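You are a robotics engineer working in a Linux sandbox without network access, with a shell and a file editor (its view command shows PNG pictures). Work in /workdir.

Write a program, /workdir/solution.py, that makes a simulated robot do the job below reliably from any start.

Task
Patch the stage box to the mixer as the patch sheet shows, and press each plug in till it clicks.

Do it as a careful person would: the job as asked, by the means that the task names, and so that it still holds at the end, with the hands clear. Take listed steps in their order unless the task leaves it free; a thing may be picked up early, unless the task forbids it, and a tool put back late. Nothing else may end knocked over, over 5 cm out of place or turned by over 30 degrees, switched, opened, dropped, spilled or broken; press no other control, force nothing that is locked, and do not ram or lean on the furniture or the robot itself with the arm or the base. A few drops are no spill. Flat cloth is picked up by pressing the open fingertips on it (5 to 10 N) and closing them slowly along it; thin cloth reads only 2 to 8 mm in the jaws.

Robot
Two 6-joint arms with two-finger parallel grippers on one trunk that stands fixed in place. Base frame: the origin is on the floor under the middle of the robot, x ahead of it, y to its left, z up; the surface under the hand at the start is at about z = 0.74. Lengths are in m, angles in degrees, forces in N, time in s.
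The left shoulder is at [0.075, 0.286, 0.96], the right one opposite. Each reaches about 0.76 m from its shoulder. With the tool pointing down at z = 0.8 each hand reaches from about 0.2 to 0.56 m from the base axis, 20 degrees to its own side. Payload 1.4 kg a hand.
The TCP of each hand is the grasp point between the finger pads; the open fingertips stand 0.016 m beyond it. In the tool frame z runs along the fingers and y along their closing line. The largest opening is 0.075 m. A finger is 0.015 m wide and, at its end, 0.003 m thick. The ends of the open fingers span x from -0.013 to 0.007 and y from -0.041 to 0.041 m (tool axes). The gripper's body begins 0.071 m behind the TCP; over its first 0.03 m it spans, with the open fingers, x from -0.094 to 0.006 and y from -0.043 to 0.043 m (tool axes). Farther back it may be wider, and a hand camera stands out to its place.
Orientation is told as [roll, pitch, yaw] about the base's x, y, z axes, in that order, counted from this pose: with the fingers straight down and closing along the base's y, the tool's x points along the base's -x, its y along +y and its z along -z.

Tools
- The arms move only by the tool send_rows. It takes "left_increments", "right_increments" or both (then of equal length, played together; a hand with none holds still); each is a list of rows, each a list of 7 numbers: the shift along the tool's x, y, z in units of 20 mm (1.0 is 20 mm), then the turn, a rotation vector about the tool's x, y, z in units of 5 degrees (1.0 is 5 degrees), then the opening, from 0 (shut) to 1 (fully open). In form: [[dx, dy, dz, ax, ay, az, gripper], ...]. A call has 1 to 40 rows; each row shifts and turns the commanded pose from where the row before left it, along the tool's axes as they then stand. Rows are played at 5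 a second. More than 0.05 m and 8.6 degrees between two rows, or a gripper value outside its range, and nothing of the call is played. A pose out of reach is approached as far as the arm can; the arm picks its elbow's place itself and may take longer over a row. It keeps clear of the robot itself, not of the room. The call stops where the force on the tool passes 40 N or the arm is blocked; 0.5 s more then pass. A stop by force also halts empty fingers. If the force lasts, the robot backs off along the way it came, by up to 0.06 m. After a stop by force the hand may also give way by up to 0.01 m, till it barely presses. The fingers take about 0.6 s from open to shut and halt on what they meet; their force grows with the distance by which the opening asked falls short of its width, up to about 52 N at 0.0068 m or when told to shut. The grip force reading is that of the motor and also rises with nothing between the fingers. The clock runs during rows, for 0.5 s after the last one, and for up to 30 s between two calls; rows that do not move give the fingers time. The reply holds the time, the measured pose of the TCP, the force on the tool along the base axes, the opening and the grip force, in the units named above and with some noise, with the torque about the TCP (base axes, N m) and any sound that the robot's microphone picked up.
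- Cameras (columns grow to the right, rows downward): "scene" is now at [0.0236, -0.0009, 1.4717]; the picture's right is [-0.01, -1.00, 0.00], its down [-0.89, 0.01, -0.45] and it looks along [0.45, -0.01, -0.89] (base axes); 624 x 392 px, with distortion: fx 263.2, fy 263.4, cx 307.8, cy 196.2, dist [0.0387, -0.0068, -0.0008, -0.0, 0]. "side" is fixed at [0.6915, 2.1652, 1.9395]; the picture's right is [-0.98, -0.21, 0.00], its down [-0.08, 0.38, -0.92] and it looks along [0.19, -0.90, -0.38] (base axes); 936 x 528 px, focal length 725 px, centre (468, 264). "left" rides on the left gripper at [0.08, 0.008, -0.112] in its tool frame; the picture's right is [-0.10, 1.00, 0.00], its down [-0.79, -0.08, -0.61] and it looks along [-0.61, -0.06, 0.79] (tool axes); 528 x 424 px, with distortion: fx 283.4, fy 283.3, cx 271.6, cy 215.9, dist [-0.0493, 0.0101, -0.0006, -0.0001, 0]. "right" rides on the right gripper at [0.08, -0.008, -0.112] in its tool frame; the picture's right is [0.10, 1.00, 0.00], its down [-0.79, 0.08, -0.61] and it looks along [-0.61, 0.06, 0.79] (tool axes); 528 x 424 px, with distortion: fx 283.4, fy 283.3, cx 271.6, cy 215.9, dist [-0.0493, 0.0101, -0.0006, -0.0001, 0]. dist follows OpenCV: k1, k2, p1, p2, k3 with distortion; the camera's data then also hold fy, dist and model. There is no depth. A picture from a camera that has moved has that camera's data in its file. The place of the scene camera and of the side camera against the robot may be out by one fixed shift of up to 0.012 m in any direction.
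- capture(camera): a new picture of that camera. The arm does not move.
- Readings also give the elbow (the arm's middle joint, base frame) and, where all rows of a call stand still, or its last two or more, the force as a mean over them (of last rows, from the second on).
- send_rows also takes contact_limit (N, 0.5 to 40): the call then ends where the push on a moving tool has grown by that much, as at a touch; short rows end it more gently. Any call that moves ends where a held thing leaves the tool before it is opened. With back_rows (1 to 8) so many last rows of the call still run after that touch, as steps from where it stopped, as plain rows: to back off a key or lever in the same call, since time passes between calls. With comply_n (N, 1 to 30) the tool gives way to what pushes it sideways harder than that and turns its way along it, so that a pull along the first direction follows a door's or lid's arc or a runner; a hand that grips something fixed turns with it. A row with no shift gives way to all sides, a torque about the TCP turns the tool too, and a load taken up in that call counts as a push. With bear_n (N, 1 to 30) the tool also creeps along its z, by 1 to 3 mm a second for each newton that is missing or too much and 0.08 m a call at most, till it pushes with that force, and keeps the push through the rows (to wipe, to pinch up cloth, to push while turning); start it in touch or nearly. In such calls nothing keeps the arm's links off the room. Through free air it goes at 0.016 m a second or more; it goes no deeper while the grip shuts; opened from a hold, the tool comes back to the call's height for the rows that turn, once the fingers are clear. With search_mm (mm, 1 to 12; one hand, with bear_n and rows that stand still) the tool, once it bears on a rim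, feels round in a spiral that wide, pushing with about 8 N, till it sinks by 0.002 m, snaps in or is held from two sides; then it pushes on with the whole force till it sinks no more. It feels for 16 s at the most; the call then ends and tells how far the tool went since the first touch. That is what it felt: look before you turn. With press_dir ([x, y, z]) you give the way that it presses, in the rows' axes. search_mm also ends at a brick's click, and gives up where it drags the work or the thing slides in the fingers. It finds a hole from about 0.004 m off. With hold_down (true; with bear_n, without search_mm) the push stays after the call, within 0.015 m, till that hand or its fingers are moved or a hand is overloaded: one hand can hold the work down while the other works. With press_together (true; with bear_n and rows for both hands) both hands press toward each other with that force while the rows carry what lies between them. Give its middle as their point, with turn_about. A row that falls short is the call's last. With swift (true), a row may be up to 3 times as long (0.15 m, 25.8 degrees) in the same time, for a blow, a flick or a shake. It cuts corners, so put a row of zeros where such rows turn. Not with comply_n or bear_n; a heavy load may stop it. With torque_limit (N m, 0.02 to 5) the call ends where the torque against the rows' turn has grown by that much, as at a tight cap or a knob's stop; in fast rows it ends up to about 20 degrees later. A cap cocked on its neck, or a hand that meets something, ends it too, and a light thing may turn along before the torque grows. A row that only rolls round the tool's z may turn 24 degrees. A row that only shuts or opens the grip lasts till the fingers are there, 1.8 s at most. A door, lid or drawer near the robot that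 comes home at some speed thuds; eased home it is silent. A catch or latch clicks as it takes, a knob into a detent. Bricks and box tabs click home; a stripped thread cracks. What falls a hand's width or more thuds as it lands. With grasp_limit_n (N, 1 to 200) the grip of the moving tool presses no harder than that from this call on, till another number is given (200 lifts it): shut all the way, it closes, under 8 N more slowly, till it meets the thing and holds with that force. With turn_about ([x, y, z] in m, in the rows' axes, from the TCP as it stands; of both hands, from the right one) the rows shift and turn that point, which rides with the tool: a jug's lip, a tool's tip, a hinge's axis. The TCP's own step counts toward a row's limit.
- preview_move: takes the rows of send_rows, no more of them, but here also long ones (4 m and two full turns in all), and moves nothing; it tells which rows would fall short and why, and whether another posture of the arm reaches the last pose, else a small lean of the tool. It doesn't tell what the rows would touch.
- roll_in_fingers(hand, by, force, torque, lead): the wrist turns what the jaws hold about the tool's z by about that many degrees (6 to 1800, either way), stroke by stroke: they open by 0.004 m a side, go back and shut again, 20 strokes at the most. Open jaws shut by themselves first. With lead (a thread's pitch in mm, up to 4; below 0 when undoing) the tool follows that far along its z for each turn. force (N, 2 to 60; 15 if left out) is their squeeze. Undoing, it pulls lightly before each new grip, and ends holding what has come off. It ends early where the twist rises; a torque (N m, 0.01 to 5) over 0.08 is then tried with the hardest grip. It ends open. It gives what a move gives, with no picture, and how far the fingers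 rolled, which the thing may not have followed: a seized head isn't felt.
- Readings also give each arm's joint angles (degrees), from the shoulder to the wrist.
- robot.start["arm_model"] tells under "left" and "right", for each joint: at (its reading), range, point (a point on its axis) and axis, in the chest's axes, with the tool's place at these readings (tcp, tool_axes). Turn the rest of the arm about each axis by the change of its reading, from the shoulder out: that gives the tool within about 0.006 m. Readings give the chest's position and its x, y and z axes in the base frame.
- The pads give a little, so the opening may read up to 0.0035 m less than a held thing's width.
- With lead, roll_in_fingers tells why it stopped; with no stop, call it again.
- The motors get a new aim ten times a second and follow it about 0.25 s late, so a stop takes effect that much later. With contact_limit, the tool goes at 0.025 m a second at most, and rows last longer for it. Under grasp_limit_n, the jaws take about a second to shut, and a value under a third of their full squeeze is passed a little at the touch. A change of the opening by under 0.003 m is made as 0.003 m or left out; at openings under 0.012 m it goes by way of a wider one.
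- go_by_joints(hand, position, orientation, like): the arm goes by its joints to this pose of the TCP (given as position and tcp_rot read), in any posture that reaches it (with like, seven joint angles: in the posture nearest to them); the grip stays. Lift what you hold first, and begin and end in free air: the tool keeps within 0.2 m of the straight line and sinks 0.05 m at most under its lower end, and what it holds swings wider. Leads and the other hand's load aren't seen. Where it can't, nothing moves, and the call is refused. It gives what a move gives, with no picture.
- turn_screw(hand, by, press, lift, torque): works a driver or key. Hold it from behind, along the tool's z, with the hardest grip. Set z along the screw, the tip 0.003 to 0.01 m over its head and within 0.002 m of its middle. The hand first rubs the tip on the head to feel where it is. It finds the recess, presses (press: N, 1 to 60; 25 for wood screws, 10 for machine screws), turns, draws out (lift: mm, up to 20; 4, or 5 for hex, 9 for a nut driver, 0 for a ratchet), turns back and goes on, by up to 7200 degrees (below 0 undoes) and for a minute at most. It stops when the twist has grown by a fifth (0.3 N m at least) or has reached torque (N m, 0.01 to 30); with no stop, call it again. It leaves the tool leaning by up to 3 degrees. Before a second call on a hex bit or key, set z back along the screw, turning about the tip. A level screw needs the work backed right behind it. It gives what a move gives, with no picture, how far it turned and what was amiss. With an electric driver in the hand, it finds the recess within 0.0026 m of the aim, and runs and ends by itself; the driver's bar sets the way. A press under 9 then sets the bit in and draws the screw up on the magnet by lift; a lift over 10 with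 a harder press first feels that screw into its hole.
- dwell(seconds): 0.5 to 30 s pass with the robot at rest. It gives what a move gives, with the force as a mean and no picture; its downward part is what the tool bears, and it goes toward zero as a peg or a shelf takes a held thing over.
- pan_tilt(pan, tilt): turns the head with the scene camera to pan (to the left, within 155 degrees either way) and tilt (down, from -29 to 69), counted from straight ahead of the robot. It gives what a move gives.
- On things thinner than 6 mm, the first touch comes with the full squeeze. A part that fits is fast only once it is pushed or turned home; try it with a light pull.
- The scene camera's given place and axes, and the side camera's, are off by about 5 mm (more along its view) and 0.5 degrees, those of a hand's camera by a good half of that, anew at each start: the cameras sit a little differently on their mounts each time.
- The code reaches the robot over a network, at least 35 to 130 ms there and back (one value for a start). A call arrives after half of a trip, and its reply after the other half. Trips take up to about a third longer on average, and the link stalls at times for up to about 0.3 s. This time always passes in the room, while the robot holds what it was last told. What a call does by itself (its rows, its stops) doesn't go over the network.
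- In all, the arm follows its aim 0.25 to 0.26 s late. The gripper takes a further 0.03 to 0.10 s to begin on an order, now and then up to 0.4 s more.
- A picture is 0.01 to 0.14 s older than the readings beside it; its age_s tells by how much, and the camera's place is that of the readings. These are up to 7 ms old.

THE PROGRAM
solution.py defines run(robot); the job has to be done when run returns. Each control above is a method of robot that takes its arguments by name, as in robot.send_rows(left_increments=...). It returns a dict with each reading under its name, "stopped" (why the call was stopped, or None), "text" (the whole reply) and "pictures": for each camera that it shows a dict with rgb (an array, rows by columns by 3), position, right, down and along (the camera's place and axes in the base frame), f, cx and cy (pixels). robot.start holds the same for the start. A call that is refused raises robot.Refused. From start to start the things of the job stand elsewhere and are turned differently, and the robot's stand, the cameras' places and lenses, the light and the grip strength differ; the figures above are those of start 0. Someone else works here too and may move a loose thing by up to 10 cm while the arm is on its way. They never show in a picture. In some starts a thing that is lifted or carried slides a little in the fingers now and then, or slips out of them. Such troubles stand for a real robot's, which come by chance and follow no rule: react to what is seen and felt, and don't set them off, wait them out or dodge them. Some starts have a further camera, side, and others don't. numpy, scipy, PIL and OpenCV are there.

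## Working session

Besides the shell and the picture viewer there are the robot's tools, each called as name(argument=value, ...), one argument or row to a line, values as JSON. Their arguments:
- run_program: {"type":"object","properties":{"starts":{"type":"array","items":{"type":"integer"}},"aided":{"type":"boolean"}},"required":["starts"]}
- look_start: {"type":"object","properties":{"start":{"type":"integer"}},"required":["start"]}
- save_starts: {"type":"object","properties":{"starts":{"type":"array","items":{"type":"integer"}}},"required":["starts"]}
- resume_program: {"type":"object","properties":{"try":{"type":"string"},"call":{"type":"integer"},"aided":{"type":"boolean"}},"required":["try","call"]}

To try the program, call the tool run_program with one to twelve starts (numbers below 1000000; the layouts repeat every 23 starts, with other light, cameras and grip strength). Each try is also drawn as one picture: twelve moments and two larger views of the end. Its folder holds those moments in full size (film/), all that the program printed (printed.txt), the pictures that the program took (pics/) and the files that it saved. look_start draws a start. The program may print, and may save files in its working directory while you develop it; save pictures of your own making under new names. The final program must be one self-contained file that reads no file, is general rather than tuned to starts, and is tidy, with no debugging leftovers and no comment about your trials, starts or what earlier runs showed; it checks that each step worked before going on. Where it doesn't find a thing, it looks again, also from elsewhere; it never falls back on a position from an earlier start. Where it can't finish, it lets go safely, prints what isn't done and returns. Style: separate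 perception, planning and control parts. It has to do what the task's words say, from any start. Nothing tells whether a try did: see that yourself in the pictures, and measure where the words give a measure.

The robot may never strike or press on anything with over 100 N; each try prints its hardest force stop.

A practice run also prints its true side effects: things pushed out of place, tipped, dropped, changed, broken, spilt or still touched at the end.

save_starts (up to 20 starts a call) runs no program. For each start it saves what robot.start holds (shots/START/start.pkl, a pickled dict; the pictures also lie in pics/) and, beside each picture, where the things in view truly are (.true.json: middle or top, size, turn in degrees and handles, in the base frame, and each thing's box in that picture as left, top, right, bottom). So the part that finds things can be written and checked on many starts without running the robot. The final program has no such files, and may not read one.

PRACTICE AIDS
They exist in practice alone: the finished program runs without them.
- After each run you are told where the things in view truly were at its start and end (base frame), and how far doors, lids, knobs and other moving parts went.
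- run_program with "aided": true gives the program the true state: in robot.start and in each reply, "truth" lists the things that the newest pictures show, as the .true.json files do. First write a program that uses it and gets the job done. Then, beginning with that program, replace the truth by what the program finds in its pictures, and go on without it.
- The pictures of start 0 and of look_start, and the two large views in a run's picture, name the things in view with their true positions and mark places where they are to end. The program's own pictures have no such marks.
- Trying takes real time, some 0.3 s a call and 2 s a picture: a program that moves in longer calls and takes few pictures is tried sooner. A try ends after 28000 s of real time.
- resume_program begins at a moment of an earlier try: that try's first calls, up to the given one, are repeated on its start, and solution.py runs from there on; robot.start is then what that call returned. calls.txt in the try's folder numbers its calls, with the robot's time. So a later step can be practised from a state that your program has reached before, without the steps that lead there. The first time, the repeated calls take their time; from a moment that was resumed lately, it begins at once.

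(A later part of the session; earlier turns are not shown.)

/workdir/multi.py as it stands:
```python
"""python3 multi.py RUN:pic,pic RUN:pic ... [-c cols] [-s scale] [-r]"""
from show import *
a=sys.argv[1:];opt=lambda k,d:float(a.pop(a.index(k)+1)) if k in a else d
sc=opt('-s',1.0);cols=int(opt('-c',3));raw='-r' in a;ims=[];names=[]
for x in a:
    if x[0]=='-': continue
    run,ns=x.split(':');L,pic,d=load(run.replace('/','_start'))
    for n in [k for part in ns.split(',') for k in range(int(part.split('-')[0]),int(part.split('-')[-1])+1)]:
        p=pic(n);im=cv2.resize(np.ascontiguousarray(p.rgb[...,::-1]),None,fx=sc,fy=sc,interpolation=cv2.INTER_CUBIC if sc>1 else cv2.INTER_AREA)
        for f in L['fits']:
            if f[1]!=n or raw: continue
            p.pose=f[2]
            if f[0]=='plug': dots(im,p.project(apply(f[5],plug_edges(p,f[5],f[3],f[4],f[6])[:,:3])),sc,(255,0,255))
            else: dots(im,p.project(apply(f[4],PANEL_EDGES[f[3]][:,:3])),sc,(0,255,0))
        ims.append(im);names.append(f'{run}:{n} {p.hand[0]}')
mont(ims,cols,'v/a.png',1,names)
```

```bash
cd /workdir && sed -n '578,680p' runs/032_start73/log.txt | grep -v "settle\|study_grasp\|mixer share" | cut -c1-130 | head -70; python3 multi.py 032/73:147,151,153,156 -s 0.75 -c 4
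```

```text
 > try_socket yellow male plug call934 t1219 cpu88
  pic148 right fit yellow male share 0.93 n27 sc3.4 fr0.39 st0 [ 0.  -0.4 -0.6  0.2  0.6 -0.1] 
  pic148 right fit yellow male share 0.95 n26 sc3.4 fr0.39 st0 [ 0.1 -0.6 -1.1  0.5  1.   0.7] 
  sight_socket tip [ 0.2  0.8 21.4] tilt [ 0.5 -0.1  0.2] F [-0.5  0.7  0.1]
  pic149 right fit yellow male share 0.95 n28 sc3.4 fr0.28 st0 [-0.1 -0.5 -0.4 -0.1  0.7  0. ] 
  pic149 right fit yellow male share 0.95 n27 sc3.4 fr0.28 st0 [-0.1 -0.5 -0.5 -0.   0.7 -0.1] 
  sight_socket tip [0.2 1.7 8.4] tilt [0.2 0.  0.4] F [-0.2  0.6  0.5]
  pic150 right fit yellow male share 0.93 n27 sc3.4 fr0.24 st0 [-0.1 -0.3 -0.1 -0.3  0.4 -0. ] 
  pic150 right fit yellow male share 0.93 n27 sc3.4 fr0.24 st0 [-0.2 -0.3 -0.1 -0.2  0.4  0. ] 
  sight_socket tip [-0.6  0.3  1.6] tilt [ 0.  -0.1 -0.2] F [4.7 2.5 0. ]
  press 3N [-0.4  0.4 10.7  0.1 -0.  -0. ]
  pic151 right fit yellow male share 0.94 n26 sc3.4 fr0.23 st0 [ 0.  -0.7 -0.2 -0.8  0.3 -0. ] 
  pic151 right fit yellow male share 0.94 n26 sc3.4 fr0.23 st0 [ 0.  -0.7 -0.3 -0.7  0.3  0. ] 
  sight_socket tip [ 0.   0.2 -2.7] tilt [-0.  -0.2 -0.1] F [-0.7  0.4  1.5]
  press 8N [-0.9  0.2  8.7  0.3  0.  -0.1]
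  pic152 right fit yellow male share 0.96 n27 sc3.4 fr0.20 st0 [ 0.  -0.7 -0.2 -0.7  0.2  0. ] 
  pic152 right fit yellow male share 0.95 n26 sc3.4 fr0.20 st0 [ 0.  -0.7 -0.3 -0.7  0.3  0. ] 
  sight_socket tip [ 0.1  0.2 -4.7] tilt [ 0.2 -0.3 -0.1] F [-0.1  1.   5.8]
  > drive_home yellow male plug call945 t1227 cpu89
   press 10N [-1.   0.6  4.4  0.3 -0.1  0. ]
   press 14N [-1.6  1.2  1.2  0.3  0.   0.1]
   #948 right {} t1231 F [ 1.5 -0.6 18.8] w 0.0182   []
   press 18N [-1.9  0.9 -0.6  0.3  0.2  0.1]
   #949 right {} t1232 F [ 0.6  0.6 21.7] w 0.0182   []
   press 22N [-2.2  0.7 -1.3  0.4  0.4  0. ]
   #950 right {} t1233 F [-0.5 -0.1 22.7] w 0.0182   []
   press 26N [-5.   0.2 -2.9  0.3  0.9  0.1]
   #951 right {} t1234 F [ 1.3  0.1 26.8] w 0.0182   []
   press 30N [-7.2  0.2 -6.2  0.2  1.5  0.2]
   #952 right {} t1235 F [ 2.2 -0.5 29.1] w 0.0182   []
   press 34N [-7.9  0.2 -6.9  0.2  1.7  0.2]
   #953 right {} t1236 F [ 3.4  1.1 33.1] w 0.0182   []
   press 38N [-8.6 -0.1 -7.5  0.3  1.8  0.1]
   press 0N [-0.1  0.8  0.8  0.3 -0.   0.1]
   pic153 right fit yellow male share 0.89 n25 sc3.4 fr0.19 st0 [-0.4 -0.2  0.1 -0.1  1.   4.5] 
   pic153 right fit yellow male share 0.88 n25 sc3.4 fr0.19 st0 [-0.4 -0.3 -0.2  0.1  1.2  3.4] 
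   sight_socket tip [  0.3   0.  -12.5] tilt [ 0.3 -0.2  0.1] F [-0.5  0.6  7.3]
   press 10N [-1.3  0.5  0.1  0.2  0.3  0.1]
   press 14N [-1.6  0.5 -0.4  0.3  0.4  0.1]
   #959 right {} t1242 F [-0.3 -0.6 20.7] w 0.0182   []
   press 18N [-1.9  0.5 -0.7  0.4  0.6  0.1]
   #960 right {} t1243 F [ 0.3 -0.6 24.2] w 0.0182   []
   press 22N [-4.9  0.6 -2.8  0.2  1.   0.2]
   #961 right {} t1244 F [ 0.3 -0.5 26.2] w 0.0182   []
   press 26N [-6.9  0.1 -5.6  0.1  1.7  0.2]
   #962 right {} t1245 F [ 2.4  0.2 30.1] w 0.0182   []
   press 30N [-7.5 -0.2 -6.5  0.1  1.8  0.2]
   #963 right {} t1246 F [ 0.3  0.5 33. ] w 0.0182   []
   press 34N [-8.1 -0.1 -6.9  0.1  1.9  0.2]
   #964 right {} t1247 F [ 2.3  0.5 36.4] w 0.0182   []
   press 38N [-8.5 -0.1 -8.2  0.2  1.7  0.3]
   press 0N [-0.1  1.1  0.7  0.3 -0.2  0.3]
   pic154 right fit yellow male share 0.90 n26 sc3.4 fr0.21 st0 [-0.4 -0.4  0.4  0.2  1.5  2.9] 
   pic154 right fit yellow male share 0.92 n26 sc3.4 fr0.21 st0 [-0.1 -0.7 -0.2  0.5  1.8 -1.4] 
   sight_socket tip [  0.4   0.1 -13.2] tilt [ 0.4 -0.4  0.2] F [-1.5 -0.9  4.9]
   press 10N [-0.7  0.5 -0.2  0.   0.1  0.1]
   press 14N [-1.   0.7 -0.7  0.1  0.2  0.1]
   #970 right {} t1253 F [ 0.2 -1.2 20.4] w 0.0182   []
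   press 18N [-1.4  0.8 -1.   0.1  0.3  0.1]
   #971 right {} t1254 F [-0.5 -1.3 23.9] w 0.0182   []
   press 22N [-4.3  0.1 -3.  -0.1  0.8  0.1]
   #972 right {} t1255 F [ 0.7 -0.8 26. ] w 0.0182   []
   press 26N [-6.5 -0.3 -6.5 -0.2  1.4  0.2]
   #973 right {} t1256 F [ 1.5 -0.6 29.6] w 0.0182   []
   press 30N [-7.1 -0.5 -7.  -0.2  1.6  0.1]
   #974 right {} t1258 F [ 0.2 -2.5 32.9] w 0.0182   []
   press 34N [-7.8 -0.2 -7.5 -0.2  1.7  0.2]
   #975 right {} t1258 F [ 1.6 -0.3 36.1] w 0.0182   []
   press 38N [-8.3 -0.3 -7.9 -0.2  1.8  0.2]
   press 0N [ 0.2 -0.3  0.6 -0.2 -0.1  0.1]
```

View /workdir/v/a.png

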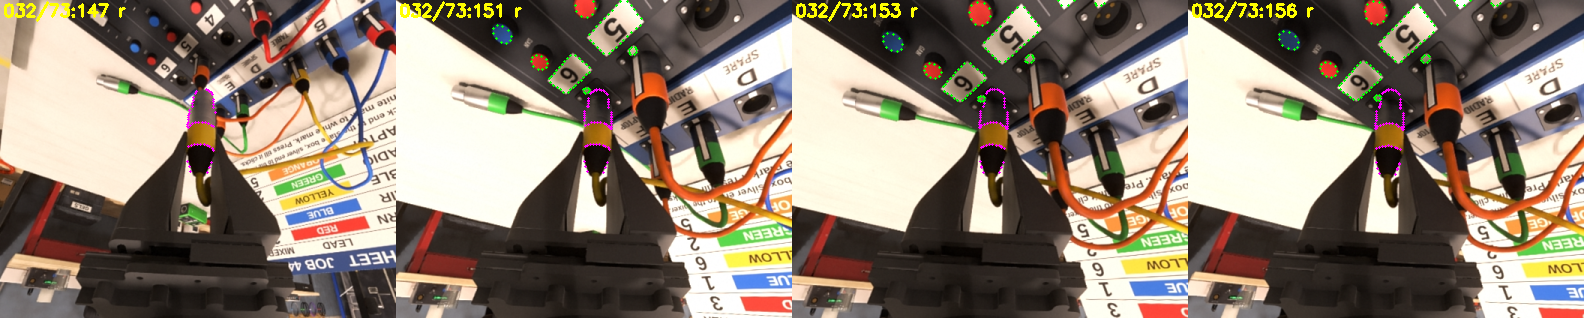

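```bash
cd /workdir && ls && wc -l src/* && sed -n 1,260p src/80_job.py
```

```text
bad.sh
build.py
dev
e1.py
gaps.py
hos.py
ins.sh
kin.py
lg.sh
lib.py
mkresume.py
mont.py
multi.py
peek.py
pics
runs
scenes.py
seated.py
seq.sh
shots
show.py
solution.py
src
src_020
src_023
src_026
src_032
start0
t1.py
t10.py
t11.py
t12.py
t13.py
t14.py
t15.py
t16.py
t17.py
t18.py
t19.py
t2.py
t20.py
t21.py
t22.py
t23.py
t24.py
t25.py
t26.py
t27.py
t28.py
t29.py
t3.py
t30.py
t31.py
t32.py
t33.py
t34.py
t35.py
t36.py
t37.py
t38.py
t39.py
t4.py
t40.py
t41.py
t42.py
t43.py
t44.py
t45.py
t46.py
t47.py
t48.py
t49.py
t5.py
t50.py
t51.py
t52.py
t53.py
t54.py
t55.py
t56.py
t57.py
t58.py
t59.py
t6.py
t60.py
t61.py
t7.py
t8.py
t9.py
tab.py
tab.sh
v
where.py
    40 src/00_head.py
   137 src/10_geometry.py
    65 src/12_gripper.py
   248 src/20_picture.py
   123 src/30_panels.py
   280 src/35_plugs.py
    74 src/40_sheet.py
    84 src/50_calibration.py
   227 src/60_space.py
   351 src/65_grasps.py
   152 src/70_control.py
   733 src/80_job.py
  2514 total
# ======================================================================================================================
# The job
# ======================================================================================================================

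CALIBRATION_VIEWS = [(0.26, (0, -5, 0)), (0.21, (-20, -30, -25)), (0.22, (15, 10, -70)), (0.22, (-15, 5, 35)),
                     (0.2, (10, -40, 10))]
END_ON, STEEP, RAISED = 22 * DEG, 0.62, 4 * MM
SOCKET_TRIES = [(0, None), (0, 14 * MM * Y), (1.5 * MM, -14 * MM * Y), (-1.5 * MM, 17 * MM * X), (3 * MM, -18 * MM * X),
                (-3 * MM, None)]
SIDES = np.arange(36) * 10 * DEG


class Plug:
    """One end of a lead: its socket, its last known pose, and the odds of its stripe being on each side of that pose."""

    def __init__(self, colour, kind, socket_name):
        self.colour, self.kind, self.panel = colour, kind, PANEL_OF[kind]
        self.index = SOCKET_NAMES[self.panel].index(socket_name)
        self.pose, self.odds, self.partner = None, np.ones(len(SIDES)), None
        self.setbacks, self.hold_ups, self.failed_grasps, self.failed_meetings = 0, 0, [], []

    def __str__(self):
        return f"{self.colour} {self.kind} plug"

    def socket(self, calibration):
        return socket_pose(calibration.panel(self.panel), self.index)

    def middle(self):
        return apply(self.pose, 22 * MM * Z)

    def mismatch(self, fit):
        """Below 0 where a fit of the lead's colour looks like this end rather than the other."""
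        looks = np.nan_to_num(fit.front - SILVER) * (10 if self.kind == "female" else -10)
        near = self.pose is not None and np.linalg.norm(fit.pose[:3, 3] - self.pose[:3, 3]) < 0.015
        return max(looks, -1.5) - 0.7 * near + 2 * (1 - fit.share)

    def note(self, fit, picture, afresh=False):
        """Takes in a fit. Where it shows no stripe, the pose is rolled to where the stripe most likely is."""
        self.pose = fit.pose
        if fit.with_stripe:
            self.odds = np.where(SIDES == 0, 1, 0.002)
            return
        outward = -ring(SIDES)
        points = STRIPE_RADIUS * outward[:, None] + np.linspace(*STRIPE, 6)[:, None] * Z
        shown = picture.shows(apply(fit.pose, points.reshape(-1, 3))).reshape(len(SIDES), -1).mean(1)
        shown *= np.clip((outward @ unit(apply(inverse(fit.pose), picture.pose[:3, 3]) - points.mean((0, 1))) - 0.3) / 0.3, 0, 1)
        odds = (1 if afresh else self.odds) * (1 - 0.97 * shown ** 2)
        best = (np.exp(3 * np.cos(SIDES - SIDES[:, None])) @ odds).argmax()
        self.pose, self.odds = fit.pose @ frame(turn(SIDES[best] * Z)), np.roll(odds, -best)


class Job:
    """Carries out the patch, one plug after the other."""

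    def __init__(self, robot):
        self.calibration = Calibration()
        self.arms = Arms(robot, self.calibration)
        self.room = Room(self.calibration)
        self.plugs, self.random = [], np.random.default_rng(0)
        self.hand = self.held = self.held_in_sight = self.leash = self.picked_at = None
        self.panel_fits, self.checked_panels = [], set()

    # ---- getting about

    def posture(self, hand):
        return Posture(hand, self.arms.joints(hand), self.arms.opening(hand), self.held if hand == self.hand else None)

    def travel(self, hand, joints, opening=None, stride=3):
        """Goes to joint angles by a free way; the fingers are set first. An empty hand works free of a cord that has
        hooked on."""
        if np.abs(joints - self.arms.joints(hand)).max() < 1.5 * DEG and opening is None:
            return
        if opening is not None:
            self.arms.grip(hand, opening)
        for _ in range(6):
            if self.arms.travel(hand, self.route(hand, joints), stride):
                return
            if hand == self.hand:
                break
            self.give_way(hand)
            stride = 1
        raise HeldUp(hand)

    def route(self, hand, joints):
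        load = (self.held, self.leash) if hand == self.hand else ()
        return plan_route(self.room, hand, self.arms.joints(hand), joints, self.arms.opening(hand), self.posture(OTHER[hand]), *load)

    def give_way(self, hand):
        joints = plan_giving_way(self.room, hand, self.arms.tool(hand), self.arms.lags[hand], self.posture(OTHER[hand]), self.random)
        with suppress(Trouble):
            self.arms.travel(hand, self.route(hand, joints), 1)

    def travel_to(self, hand, pose, opening=None):
        joints, margin = solve_joints(hand, pose)
        if margin < 0.5 * DEG:
            raise Trouble(f"the {hand} hand cannot reach its place")
        self.travel(hand, joints, opening)

    def park(self, hand):
        self.travel(hand, PARKING[hand])

    def view(self, hand, target, distance, orientation, opening=None):
        """A picture of a point, with the tool about at an orientation that is given as for the left hand."""
        self.park(OTHER[hand])
        rotation = tool_rotation(*np.multiply(orientation, (SIDE[hand], 1, SIDE[hand])))
        joints, cost = plan_view(self.room, hand, np.asarray(target), distance, rotation, self.posture(OTHER[hand]))
        if cost == np.inf:
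            raise Trouble(f"the {hand} hand cannot look there")
        self.travel(hand, joints, opening)
        return self.arms.picture(hand)

    def look_down(self, target, distance, wobble=0.0, slant=0.0):
        """A picture from above, by the nearer hand or by the one that holds a plug."""
        hand = self.hand or HANDS[int(target[1] < self.mixer_row()[1] / 2)]
        out = target - arm_base(hand)
        orientation = (0, 8 - slant, SIDE[hand] * np.arctan2(out[1], out[0]) / DEG) + self.random.normal(0, wobble, 3) * (1, 1, 2)
        return self.view(hand, target, distance, orientation, None if self.hand else FULL_OPENING)

    def sweep(self, hints, spread, count):
        """Yields pictures that cover more and more of the table, beginning round the hinted points."""
        points = box_corners(np.arange(0.17, 0.68, 0.03), np.arange(-0.75, 0.75, 0.03), [self.calibration.table() + 0.01])
        points = points[self.room.sheet.gap(points) > 0]
        odds = (1 + (np.linalg.norm((points[:, None] - hints)[..., :2], axis=-1).min(1) / spread) ** 2) ** -2.0
        nearness = np.exp(-((points[:, None] - points) ** 2).sum(-1) / 0.07 ** 2)
        for _ in range(count):
            aim = (nearness @ odds).argmax()
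            odds *= 1 - 0.7 * nearness[aim]
            try:
                picture = self.look_down(points[aim], 0.3)
            except Trouble:
                continue
            yield picture
            seen = np.all([picture.shows(points + 0.03 * way) for way in (X, -X, Y, -Y)], 0)
            odds *= 1 - 0.98 * (seen & (unit(picture.pose[:3, 3] - points)[:, 2] > STEEP))

    # ---- the panels

    def mixer_row(self):
        """The middle of the mixer's sockets, as far as it is known yet."""
        for name, behind in zip(PANELS, (0, 0.12)):
            if name in self.calibration.place_of:
                return apply(self.calibration.panel(name), -behind * X)
        return np.array([0.4, -0.05, NOMINAL_TABLE + PANEL_HEIGHT])

    def sight_panels(self, picture, names=PANELS, leeway=0.01):
        """Looks for panels anywhere in a picture. Returns whether all were found."""
        fits = {name: find_panel(picture, name, self.calibration.table() + PANEL_HEIGHT) for name in names}
        for name, fit in fits.items():
            if fit is not None:
                moved = name not in self.calibration.place_of or separation(self.calibration.panel(name), fit.pose)[0] > leeway
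                self.calibration.add_sight(picture.hand, picture.read, picture.pose, name, fit, moved)
        if any(fits.values()):
            self.calibration.solve()
        return all(fits.values())

    def calibrate(self):
        """Shows the panels to each hand's camera from several sides."""
        for hand in HANDS:
            pictures = []
            for distance, orientation in CALIBRATION_VIEWS * 3:
                lost = len(pictures) > 0 and len(self.calibration.sights[hand]) < len(pictures)
                target = self.mixer_row() + (0.02, 0.02 * SIDE[hand], 0) + lost * self.random.uniform(-1, 1, 3) * (0.06, 0.15, 0)
                try:
                    pictures.append(self.view(hand, target, distance + 0.05 * lost, orientation, FULL_OPENING))
                except Trouble:
                    continue
                self.sight_panels(pictures[-1], leeway=0.045 if len(self.calibration.sights[hand]) < 5 else 0.02)
                if len(self.calibration.place_of) == len(PANELS):
                    self.room.keep_off_sheet()
                    if len(pictures) >= len(CALIBRATION_VIEWS) and len(self.calibration.sights[hand]) >= 6:
                        break
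            else:
                raise Trouble(f"the {hand} hand's camera does not find the mixer and the stage box")
            self.calibration.mount_fits[hand] = fit_mount(hand, pictures)
            self.calibration.solve()

    def find_panel_again(self, name):
        for wobble in (0, 10, 15, 20):
            target = apply(self.calibration.panel(name), -0.02 * X) + self.random.normal(0, wobble * 2 * MM, 3) * (1, 1, 0)
            with suppress(Trouble):
                if self.sight_panels(self.look_down(target, 0.25, wobble), [name], leeway=3 * MM):
                    return self.checked_panels.add(name)

    def panels_in_place(self, picture):
        """Checks the panels that a picture shows enough of, and looks for any that is not where it was."""
        for name in PANELS:
            fit = fit_panel(picture, name, self.calibration.panel(name), 5 * MM, 2 * DEG)
            steep = unit(picture.pose[:3, 3] - fit.pose[:3, 3])[2] > 0.5
            if steep and fit.expected > 60 and (fit.share < 0.35 or separation(self.calibration.panel(name), fit.pose)[0] > 0.012):
                self.find_panel_again(name)

    # ---- the sheet

    def read_sheet(self):
        """Looks at the sheet till each of its cells has read the same twice, and lists the plugs that it calls for."""
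        readings = {(row, column): [] for row in range(len(ROW_X)) for column in COLUMN_Y}
        target, sheet = apply(self.calibration.panel("stage box"), (0.2, 0, 0.07)), None
        for number in range(16):
            wobble = self.random.normal(0, min(number / 3, 1), 3)
            try:
                picture = self.view(HANDS[(number + 1) % 2], target + wobble * (0, 0.03 if sheet is not None else 0.1, 0.02),
                                    0.38, (0, -46, 0) + 6 * wobble, FULL_OPENING)
            except Trouble:
                continue
            pose = find_sheet(picture, self.calibration.table())
            if pose is None:
                continue
            sheet = pose
            self.room.keep_off_sheet(sheet)
            for cell, texts in readings.items():
                texts += filter(None, [read_cell(picture, sheet, *cell)])
            unsure = unsure_cells(readings)
            if not unsure:
                break
            target = apply(sheet, np.mean([(ROW_X[row], 0.6 * COLUMN_Y[column], 0) for row, column in unsure], 0))
        else:
            raise Trouble("the patch sheet cannot be read")
        for row in range(len(ROW_X)):
            ends = [Plug(readings[row, "lead"][-1], kind, readings[row, PANEL_OF[kind]][-1]) for kind in KINDS]
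            ends[0].partner, ends[1].partner = ends[::-1]
            self.plugs += ends

    # ---- finding plugs

    def loose_plugs(self):
        return [plug for plug in self.plugs if plug not in self.room.seated]

    def scan(self, picture, colours, near=None):
        """Notes the loose plugs of some colours that a picture shows (within 0.15 of a point), and returns them."""
        found, table = [], self.calibration.table()

        def worth_trying(spot):
            return (-picture.rays([spot])[0, 2] > STEEP and all(picture.off_ray(spot, band) > 0.015 for band in seated)
                    and (near is None or picture.off_ray(spot, near) < 0.15))

        for colour in colours:
            seated = [apply(plug.socket(self.calibration), AT_BAND[:3, 3]) for plug in self.room.seated if plug.colour == colour]
            ends = [plug for plug in self.loose_plugs() if plug.colour == colour]
            least_score = 2.3 if any(end.setbacks for end in ends) else 2.8
            fits = find_plugs(picture, colour, None if ends[1:] else ends[0].kind, table, worth_trying, least_score) if ends else []
            for plug, fit in sorted(((plug, fit) for plug in ends for fit in fits), key=lambda pair: pair[0].mismatch(pair[1])):
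                if plug not in found and fit in fits and (plug.mismatch(fit) < 0 or len(ends) == 1):
                    plug.note(fit, picture, afresh=True)
                    found.append(plug)
                    fits.remove(fit)
        return found

    def survey(self):
        beside_mixer = apply(self.calibration.panel("mixer"), [(-0.07, y, 0) for y in (-0.29, 0.26, 0.4)])
        for picture in self.sweep(beside_mixer, 0.15, 8):
            self.scan(picture, {plug.colour for plug in self.plugs if plug.pose is None})
            if all(plug.pose is not None for plug in self.plugs):
                break

    def look_closely(self, plug):
        """Looks where a plug is thought to lie, and at what lies round it. Returns whether it is there."""
        target = plug.middle()
        target[2] = min(target[2], self.room.ground(target) + 0.03)
        try:
            picture = self.look_down(target, 0.22, min(6 * plug.setbacks, 15), 35 * (abs(plug.pose[2, 2]) > 0.8))
```

```bash
cd /workdir && sed -n 260,560p src/80_job.py
```

```text
            picture = self.look_down(target, 0.22, min(6 * plug.setbacks, 15), 35 * (abs(plug.pose[2, 2]) > 0.8))
        except Trouble:
            return False
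        found = self.scan(picture, HUES, target)
        if plug not in found:
            fit = fit_plug(picture, plug.colour, plug.kind, plug.pose, springs(0.012, 10 * DEG, AT_BAND))
            if fit.good() and fit.count > 30 and fit.score > 2:
                plug.note(fit, picture, afresh=True)
                found.append(plug)
        self.panels_in_place(picture)
        return plug in found and np.linalg.norm(plug.middle() - target) < 0.06

    def look_into_sockets(self, plugs, views=2):
        """Looks for plugs of one panel in their sockets. Returns how far above home each that is there stands."""
        name, heights = plugs[0].panel, {}
        for number in range(views):
            unseen = [plug for plug in plugs if plug not in heights]
            if not unseen:
                break
            target = np.mean([apply(plug.socket(self.calibration), 0.015 * Z) for plug in unseen], 0)
            hand = HANDS[(int(target[1] < self.mixer_row()[1] / 2) + number) % 2]
            try:
                picture = self.view(hand, target, 0.21, (0, -20, 0) + self.random.normal(0, 4 * number, 3), FULL_OPENING)
            except Trouble:
                continue
            panel = fit_panel(picture, name, self.calibration.panel(name), 5 * MM, 0.7 * DEG)
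            if panel.share < 0.4:
                self.find_panel_again(name)
                continue
            for plug in unseen:
                home = socket_pose(panel.pose, plug.index) @ shift(z=NOSE_LENGTH[plug.kind] - HOME_DEPTH[plug.kind])
                fit = fit_plug(picture, plug.colour, plug.kind, home, springs((MM, MM, 5 * MM), 2 * DEG), with_nose=False)
                if fit.good() or fit.share > 0.55 and fit.count > 20:
                    heights[plug], plug.pose = step_between(home, fit.pose)[2], fit.pose
        return heights

    def locate(self, plug):
        """Ends with the plug's pose known from a close look."""
        if plug.pose is not None and separation(plug.pose, plug.socket(self.calibration))[0] < 0.04:
            height = self.look_into_sockets([plug]).get(plug, np.inf)
            self.room.seated += [plug] * int(height < RAISED)
            if height < np.inf:
                return
        for _ in range(2):
            before = plug.pose
            if before is not None and self.look_closely(plug):
                return
            if plug.pose is before:
                break
        hints = [end.middle() for end in (plug, plug.partner) if end.pose is not None] or [self.mixer_row()]
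        for picture in self.sweep(np.array(hints[:1]), 0.1 + 0.04 * plug.setbacks, 10):
            if plug in self.scan(picture, [plug.colour]) and self.look_closely(plug):
                return
        raise Trouble(f"the {plug} is nowhere to be seen")

    def refit(self, plug, picture, shifts, turns, about=AT_BAND, at_socket=False):
        """Follows a plug into a new picture; returns its pose with the roll it had, or None if it is not seen. At its
        socket its nose need not show, but its stripe has to."""
        before = plug.pose
        if abs(unit(picture.pose[:3, 3] - plug.middle()) @ before[:3, 2]) > np.cos(END_ON):
            return before
        fit = fit_plug(picture, plug.colour, plug.kind, before, springs(shifts, turns, about), not at_socket)
        if not fit.good() or at_socket and not fit.with_stripe:
            return None
        plug.note(fit, picture)
        return unrolled(fit.pose, before)

    # ---- handling a plug

    def trailed(self, plug, point):
        """Where a plug's tail will be once the other end of its cord has been taken to a point."""
        tail = apply(plug.pose, TAIL * Z)
        slack = np.sqrt(max((CORD_LENGTH - 0.06) ** 2 - (point[2] - tail[2]) ** 2, 0.01))
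        way = (point - tail) * (1, 1, 0)
        return tail + unit(way) * max(np.linalg.norm(way) - slack, 0)

    def planner(self, plug):
        partner, socket = plug.partner, plug.socket(self.calibration)
        if partner in self.room.seated:
            point, spare = apply(partner.socket(self.calibration), TAIL * Z), 0.09 + 0.015 * min(plug.setbacks, 4)
        else:
            point, spare = self.trailed(plug if partner.pose is None else partner, apply(socket, (TAIL + 0.03) * Z)), 0.05
        self.leash = Leash(point, CORD_LENGTH - spare)
        return GraspPlanner(self.room, socket, self.leash, plug.setbacks, plug.failed_meetings)

    def neighbours(self, *plugs):
        others = [other for other in self.loose_plugs() if other not in plugs and other.pose is not None]
        return np.array([apply(other.pose, PLUG_SPINE) for other in others]).reshape(-1, 3)

    def check_grip(self, plug):
        if not self.arms.holds_plug(self.hand):
            raise Trouble(f"the {plug} is not in the {self.hand} hand")

    def study_grasp(self, plug, at_socket=False):
        """Sees how the plug sits in the hand that holds it, and returns the picture. Behind a cord it is not taken to
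        have slipped far."""
        self.check_grip(plug)
        picture = self.arms.picture(self.hand)
        plug.pose = picture.tool @ inverse(self.held)
        across = unit(self.held[:3, 1] * (1, 1, 0))
        pinch = frame(np.c_[np.cross(across, Z), across, Z], self.held[2, 3] * Z)
        hidden = at_socket and picture.under_cords(apply(plug.pose, PLUG_SPINE[1:]), plug.colour).any()
        for give in (0.8,) if hidden else (2.5, 7):
            seen = self.refit(plug, picture, (give * MM, MM, give * MM), (2 * DEG, 2.4 * give * DEG, 10 * DEG), pinch, at_socket)
            if seen is not None:
                break
        self.held, self.held_in_sight = inverse(plug.pose) @ picture.tool, seen is not None
        return picture

    def close_in(self, plug, hand, pose, grasp, tolerance):
        """From the backed-off pose, takes the open fingers round a plug, looking once more on the way, and shuts them."""
        self.arms.settle(hand, pose @ grasp @ shift(z=-22 * MM), 2 * MM, tries=2)
        seen = self.refit(plug, self.arms.picture(hand), 2 * MM, (2 * DEG, 2 * DEG, 10 * DEG))
        if seen is None:
            raise Trouble(f"the {plug} is no longer before the {hand} hand")
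        self.arms.settle(hand, unrolled(seen, pose) @ grasp, tolerance, tries=3)
        self.arms.grip(hand, 0)

    def let_go(self, hand):
        if hand == self.hand:
            self.hand = self.held = None
        shut_on = self.arms.opening(hand) if self.arms.grips[hand] == 0 else 0
        self.arms.grip(hand, max(self.arms.grips[hand], np.clip(shut_on + 13 * MM, LEAVING_OPENING, FULL_OPENING)))
        self.arms.move(hand, self.arms.tool(hand) @ shift(z=-BACK_OFF))

    def pull_aside(self, plug, hand, way):
        """Lifts a plug by its pinched cord and lays it down again, nose first, a level shift away."""
        start, tail = self.arms.tool(hand), unit(plug.pose[:3, 2] * (1, 1, 0))
        down = way + (self.calibration.table() + PLUG_RADIUS + 5 * MM - apply(plug.pose, TAIL * Z)[2]) * Z
        high = (self.calibration.table() + 0.13 - start[2, 3]) * Z
        for offset in (high, high + way - 0.05 * tail, down + 0.06 * Z - 0.05 * tail, down):
            self.arms.move(hand, frame(position=offset) @ start)
        plug.pose = frame(position=down) @ plug.pose
        self.let_go(hand)

    def stretch(self, plug, way, **options):
        """Shifts the held plug as far along a way as a seated other end lets it. Returns whether it got there."""
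        tool, shares = self.arms.tool(self.hand), np.linspace(1, 0, 21)
        tails = apply(tool @ inverse(self.held), TAIL * Z) + shares[:, None] * way
        free = (np.linalg.norm(tails - self.leash.point, axis=1) < self.leash.length) | (plug.partner not in self.room.seated)
        return self.arms.move(self.hand, frame(position=(shares * free).max() * way) @ tool, stride=2, **options)

    def tug(self, plug):
        """Draws the held plug outward, harder than usual, to free a cord that is caught under a panel's edge."""
        mixer = self.calibration.panel("mixer")
        now, picked = apply(inverse(mixer), np.array([self.arms.tool(self.hand)[:3, 3], self.picked_at]))
        goal = np.array([picked[0] - 0.05, np.sign(picked[1]) * max(0.3, abs(picked[1]) + 0.05), max(now[2], 0.01)])
        self.stretch(plug, mixer[:3, :3] @ (goal - now), leeway=0.06)

    def free_cord(self, plug):
        """Tries in turn to lift the held plug's cord off what it has caught on, to tug it free, and to turn the hand
        out of a cord."""
        plug.hold_ups += 1
        toward_catch = 0.06 * unit(self.arms.lags[self.hand][0]) * (1, 1, 0)
        self.park(OTHER[self.hand])
        rise = self.calibration.table() + 0.33 - self.arms.tool(self.hand)[2, 3]
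        if plug.hold_ups % 3 == 1:
            self.stretch(plug, toward_catch + rise * Z, leeway=0.025)
        elif plug.hold_ups % 3 == 2:
            self.tug(plug)
        else:
            self.give_way(self.hand)

    def pick(self, plug):
        self.locate(plug)
        if plug in self.room.seated:
            return
        planner, neighbours = self.planner(plug), self.neighbours(plug)
        options = planner.picks(plug.pose, neighbours, plug.failed_grasps)
        if not options:
            raise Trouble(f"no hand can take the {plug} where it lies")
        _, hand, grasp, opening = options[0]
        self.park(OTHER[hand])
        self.travel_to(hand, plug.pose @ grasp @ shift(z=-BACK_OFF), opening)
        plug.failed_grasps.append(grasp)
        pose = self.refit(plug, self.arms.picture(hand), 4 * MM, (4 * DEG, 4 * DEG, 15 * DEG))
        if pose is None:
            raise Trouble(f"the {plug} is no longer where it was")
        self.close_in(plug, hand, pose, grasp, 1.2 * MM)
        if holds_cord(grasp):
            return self.pull_aside(plug, hand, planner.way_aside(plug.pose, neighbours))
        self.hand, self.held, self.picked_at = hand, inverse(plug.pose) @ self.arms.tool(hand), plug.middle()
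        self.check_grip(plug)
        if not stands_in(pose, planner.socket) and not self.arms.move(hand, shift(z=0.06) @ self.arms.tool(hand)):
            self.tug(plug)
        self.study_grasp(plug)
        plug.failed_grasps.clear()
        if not stands_in(pose, planner.socket) and self.may_be_entwined(plug):
            self.lift_clear(plug, planner)

    def may_be_entwined(self, plug):
        """Whether a lead that is not begun lies on the same side as the loose end of one that is."""
        return plug.partner not in self.room.seated and any(
            end.partner in self.room.seated and self.off_mixer(end) * self.off_mixer(plug) > 0 for end in self.loose_plugs())

    def lift_clear(self, plug, planner):
        """Lifts a whole lead off the table, so that no cord lies on it any more, and lays its other end down again."""
        landing = planner.landing_place(np.sign(self.off_mixer(plug)), self.neighbours(plug, plug.partner))
        for joints in planner.hoist(self.hand, self.held, plug.pose, landing):
            self.travel(self.hand, joints)
            plug.partner.pose, plug.pose = landing, self.arms.tool(self.hand) @ inverse(self.held)

    def put_down(self, plug):
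        hand = self.hand
        now = self.arms.tool(hand) @ inverse(self.held)
        pose = self.planner(plug).resting_place(hand, self.held, now, self.neighbours(plug))
        self.travel_to(hand, shift(z=0.03) @ pose @ self.held)
        self.arms.move(hand, pose @ self.held)
        plug.pose = pose
        self.let_go(hand)

    def hand_over(self, plug, planner):
        giver, taker, near = self.hand, OTHER[self.hand], None
        for _ in range(4):
            grasp, near = planner.next_hand_over(giver, self.held, near)
            plug.failed_meetings = planner.failed_meetings + [near]
            self.park(taker)
            self.travel_to(giver, near @ self.held)
            self.study_grasp(plug)
            self.travel_to(taker, unrolled(plug.pose, near) @ grasp @ shift(z=-BACK_OFF), TAKING_OPENING)
            pose = self.refit(plug, self.arms.picture(taker), 5 * MM, (3 * DEG, 3 * DEG, 15 * DEG))
            if pose is None:
                raise Trouble(f"the {taker} hand does not see the {plug}")
            self.held, pose = inverse(plug.pose) @ pose @ self.held, unrolled(pose, near)
            roll = inverse(pose) @ plug.pose
            if planner.cost_to_go(taker, inverse(roll) @ grasp) < planner.cost_to_go(taker, grasp) + 0.8:
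                break
            near = near @ roll
        self.close_in(plug, taker, pose, grasp, 1.2 * MM)
        if not self.arms.holds_plug(taker):
            raise Trouble(f"the {taker} hand missed the {plug}")
        self.hand, self.held = taker, inverse(plug.pose) @ self.arms.tool(taker)
        plug.failed_meetings.pop()
        self.let_go(giver)
        self.travel(giver, PARKING[giver], stride=2)
        self.study_grasp(plug)

    # ---- plugging in

    def sight_socket(self, plug):
        """Sees the held plug and its socket in one picture. Returns the socket's pose and where the nose's tip is in it.
        While cords hide the panel for a few pictures, its last good fit stands in."""
        picture = self.study_grasp(plug, at_socket=True)
        tip, panel = apply(plug.pose, -NOSE_LENGTH[plug.kind] * Z), self.calibration.panel(plug.panel)
        fit = fit_panel(picture, plug.panel, panel, 3.5 * MM, 0.7 * DEG)
        if fit.share < 0.8 and stands_in(plug.pose, socket_pose(panel, plug.index)):
            under_tip = frame(position=tip + 2 * MM * Z - socket_pose(panel, plug.index)[:3, 3]) @ panel
            fit = max(fit, fit_panel(picture, plug.panel, under_tip, 3.5 * MM, 1.5 * DEG), key=lambda fit: fit.merit)
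        self.panel_fits.append(fit)
        checked = plug.panel in self.checked_panels
        good = [fit for fit in self.panel_fits[-5:] if fit.share > (0.3 if checked else 0.45) and fit.count > 25]
        if not good or not checked and len(self.panel_fits) == 1 and off_by_a_socket(picture, plug.panel, fit):
            raise PanelMoved(f"the {plug.panel} is not where it was")
        socket = socket_pose(good[-1].pose, plug.index)
        return socket, apply(inverse(socket), tip)

    def hover(self, plug, socket, height):
        back, nose = inverse(self.held), NOSE_LENGTH[plug.kind]
        if separation(socket, self.arms.tool(self.hand) @ back)[1] > 25 * DEG:
            raise Trouble(f"the {plug} has turned in the fingers")
        self.arms.settle(self.hand, socket @ shift(z=nose + height) @ self.held, 0.7 * MM, apply(back, -nose * Z), back[:3, 2], 7)

    def line_up(self, plug, aside, detour):
        """Brings the nose just over its socket, or a little aside. By a detour it comes in low, to push away a cord that
        lies there. Returns the pose of the place that it is over."""
        self.hover(plug, self.sight_socket(plug)[0], 8 * MM)
        socket = self.sight_socket(plug)[0]
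        for height in () if detour is None else (8 * MM, 2 * MM):
            self.arms.move(self.hand, socket @ shift(*detour) @ shift(z=NOSE_LENGTH[plug.kind] + height) @ self.held, 0.3)
        for _ in range(3):
            self.hover(plug, socket @ shift(*aside), 2.3 * MM)
            socket, tip = self.sight_socket(plug)
            if np.linalg.norm(tip[:2] - aside) < 1.3 * MM:
                break
        return socket @ shift(*aside)

    def press(self, plug, socket, held, depth, force):
        """Presses the plug along its socket. Returns whether the hand has stayed over it, as far as the arm's give allows."""
        nose = NOSE_LENGTH[plug.kind]
        pose, tip = socket @ shift(z=nose - depth) @ held, apply(inverse(held), -nose * Z)
        self.arms.push(self.hand, self.room.pushing_aim(self.hand, pose, tip, -force * Z)[0])
        astray = step_between(socket, self.arms.tool(self.hand) @ inverse(held))
        return np.linalg.norm(astray[:2]) < (5 + 0.35 * force) * MM and np.linalg.norm(astray[3:]) < (6 + 0.15 * force) * DEG

    def drive_home(self, plug, socket, held):
        """Presses ever harder on a plug whose nose has entered, till it clicks. Returns whether it is home."""
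        nose = NOSE_LENGTH[plug.kind]
        for _ in range(3):
            for force in range(10, 41, 4):
                if self.arms.clicked or not self.press(plug, socket, held, nose, force):
                    break
            self.arms.relax(self.hand)
            self.press(plug, socket, held, nose, 0)
            if self.arms.clicked:
                return True
            (socket, tip), held = self.sight_socket(plug), self.held
            if force > 30 and self.held_in_sight and np.linalg.norm(tip + (HOME_DEPTH[plug.kind] + MM) * Z) < 3 * MM:
                return True
            if tip[2] > -4 * MM or np.linalg.norm(tip[:2]) > 5 * MM:
                break
        return False
```

```bash
cd /workdir && sed -n 560,800p src/80_job.py
```

```text
        return False

    def try_socket(self, plug, aside, detour):
        """Feels with light presses whether the nose enters, and if so drives it home. Returns whether it is home."""
        socket = self.line_up(plug, aside, detour)
        nose, held, depths = NOSE_LENGTH[plug.kind], self.held, []
        self.arms.move(self.hand, socket @ shift(z=nose - 1.5 * MM) @ held, 0.1)
        for force in (3, 8):
            self.press(plug, socket, held, 2 * MM, force)
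            depths += [] if self.arms.clicked else [-self.sight_socket(plug)[1][2]]
        if self.arms.clicked or depths[1] > np.clip(depths[0] + 0.8 * MM, 0.5 * MM, 2.5 * MM):
            if self.drive_home(plug, socket, held):
                return True
        self.press(plug, socket, held, 0, 0)
        self.arms.move(self.hand, socket @ shift(z=nose + 0.01) @ held, 0.3)
        return False

    def find_way_in(self, plug, planner):
        self.park(OTHER[self.hand])
        self.travel(self.hand, planner.upright_place(self.hand, self.held, plug.pose))
        self.study_grasp(plug)
        if planner.insertion_cost(self.hand, self.held) == np.inf:
            raise Trouble(f"the {plug} has turned in the fingers")
        self.travel_to(self.hand, plug.socket(self.calibration) @ shift(z=NOSE_LENGTH[plug.kind] + 0.02) @ self.held)
        if not any(self.try_socket(plug, aside * unit(self.held[:2, 2]), detour) for aside, detour in SOCKET_TRIES):
            raise Trouble(f"the {plug} does not go in")

    def insert(self, plug, planner):
        hand, socket = self.hand, plug.socket(self.calibration)
        self.arms.clicked, self.panel_fits = False, []
        try:
            if not (stands_in(plug.pose, socket) and self.drive_home(plug, self.sight_socket(plug)[0], self.held)):
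                self.find_way_in(plug, planner)
        except Trouble as trouble:
            tool = self.arms.tool(hand)
            if self.arms.holds_plug(hand) and separation(tool @ inverse(self.held), socket)[0] < 0.03:
                self.arms.move(hand, shift(z=0.03) @ tool, 0.3)
            if isinstance(trouble, PanelMoved):
                self.find_panel_again(plug.panel)
            raise
        self.room.seated.append(plug)
        self.checked_panels.clear()
        if plug.partner.pose is not None and plug.partner not in self.room.seated:
            plug.partner.pose = frame(position=self.leash.point - apply(plug.partner.pose, TAIL * Z)) @ plug.partner.pose
        self.let_go(hand)
        self.travel(hand, PARKING[hand], stride=1)

    # ---- the whole job

    def advance(self, plug):
        """Takes the next step toward a plug's socket."""
        if self.hand is None:
            return self.pick(plug)
        planner = self.planner(plug)
        cost_to_go = planner.cost_to_go(self.hand, self.held)
        if stands_in(plug.pose, planner.socket) or planner.insertion_cost(self.hand, self.held) < max(3.5, cost_to_go + 0.5):
            return self.insert(plug, planner)
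        if cost_to_go < np.inf:
            return self.hand_over(plug, planner)
        self.put_down(plug)

    def recover(self, plug, trouble):
        """Draws back each hand that does not hold the plug, and frees the plug's cord if that has caught."""
        if self.hand is not None:
            plug.pose = self.arms.tool(self.hand) @ inverse(self.held)
        for hand in HANDS:
            if hand != self.hand or not self.arms.holds_plug(hand):
                if self.arms.grips[hand] < FULL_OPENING and np.abs(self.arms.joints(hand) - PARKING[hand]).max() > 3 * DEG:
                    self.let_go(hand)
                    with suppress(Trouble):
                        self.travel(hand, PARKING[hand], stride=1)
        if isinstance(trouble, HeldUp) and trouble.hand == self.hand:
            with suppress(Trouble):
                self.free_cord(plug)

    def patch(self, plug):
        """Works on a plug till it is in, or till it lies on the table after some setbacks."""
        limit, in_hand = plug.setbacks + 3, 0
        for steps in range(40):
            if plug in self.room.seated or self.hand is None and (plug.setbacks >= limit or steps >= 12):
                return
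            try:
                in_hand = 0 if self.hand is None else in_hand
                if self.hand and (in_hand % 4 == 3 or steps >= 16):
                    self.put_down(plug)
                else:
                    self.advance(plug)
            except Trouble as trouble:
                print(f"{plug}: {trouble}")
                plug.setbacks, in_hand = plug.setbacks + 1, in_hand + 1
                self.recover(plug, trouble)
        raise Trouble(f"the {plug} can be neither plugged in nor put down")

    def off_mixer(self, plug):
        """How far to the left of the mixer's middle a plug's lead lies, as far as that is known."""
        ends = [end.middle() for end in (plug, plug.partner) if end.pose is not None and end not in self.room.seated]
        return apply(inverse(self.calibration.panel("mixer")), np.mean(ends, 0))[1] if ends else 0

    def crosses_row(self, female):
        """Whether a stage box plug's cord lies along most of the box for as long as its other end is loose."""
        return np.sign(self.off_mixer(female)) * SOCKET_Y[female.index] < -0.03

    def awkwardness(self, plug):
        """The sort key for what to do next. The stage box is filled first, while no plug stands before it and no slack
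        lies on it, and no cord is drawn over a lead that is not begun. The mixer ends follow from the topmost cord down;
        only a cord that lies along the box is taken off it at once."""
        if plug.kind == "male":
            begun = plug.partner in self.room.seated
            stage, rest = 0 if begun and self.crosses_row(plug.partner) else 2, [-self.room.seated.index(plug.partner) if begun else 1]
        else:
            others = [other for other in self.loose_plugs() if other.kind == "female" and other is not plug]
            in_the_way = sum(0 < self.off_mixer(other) * self.off_mixer(plug) < self.off_mixer(plug) ** 2 for other in others)
            under_slack = sum((other.index - plug.index) * (other.index - plug.partner.index) <= 0 for other in others)
            stage, rest = 1, [plug.pose is None, in_the_way, self.crosses_row(plug) * (1 + under_slack)]
        return plug.setbacks // 6, stage, plug.setbacks // 3, *rest

    def patch_all(self):
        for _ in range(6 * len(self.plugs)):
            waiting = [plug for plug in self.loose_plugs() if plug.setbacks < 12]
            if waiting:
                self.patch(min(waiting, key=self.awkwardness))
            if self.arms.popped:
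                self.inspect()

    def inspect(self):
        """Looks at all plugs that were put in. Those that stand raised count as loose again, and so do those that are
        not to be seen after a plug was heard to pop out. Returns whether all are still home."""
        unseen, self.arms.popped, amiss = np.inf if self.arms.popped else 0, False, []
        for name in PANELS:
            plugs = [plug for plug in self.room.seated if plug.panel == name]
            heights = self.look_into_sockets(plugs, 4) if plugs else {}
            raised = [plug for plug in heights if heights[plug] > RAISED]
            heights.update(self.look_into_sockets(raised) if raised else {})
            amiss += [plug for plug in plugs if heights.get(plug, unseen) > RAISED]
        for plug in amiss:
            print(f"{plug}: not home in its socket")
            self.room.seated.remove(plug)
        return not amiss

    def work(self):
        self.calibrate()
        self.read_sheet()
        self.survey()
        for _ in range(3):
            self.patch_all()
            if self.inspect():
                break

    def withdraw(self):
        """Lets go, low over the table, of what a hand may still hold, and takes both hands out of the way."""
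        if self.hand is not None:
            tool = self.arms.tool(self.hand)
            drop = max(tool[2, 3] - self.room.ground(tool[:3, 3]) - 0.04, 0)
            self.arms.move(self.hand, shift(z=-drop) @ tool, contact_limit=15)
            self.let_go(self.hand)
        for hand in HANDS * 2:
            try:
                self.park(hand)
            except Trouble:
                self.arms.move(hand, shift(z=0.05) @ self.arms.tool(hand))


def run(robot):
    job = Job(robot)
    for step in (job.work, job.withdraw):
        try:
            step()
        except Trouble as trouble:
            print(f"Given up: {trouble}")
    undone = [f"the {plug} is not in {plug.panel} socket {SOCKET_NAMES[plug.panel][plug.index]}" for plug in job.loose_plugs()]
    if undone or not job.plugs:
        print("Not done:", "; ".join(undone) or "no lead is patched")
    else:
        print("All leads are patched as the sheet shows.")
```

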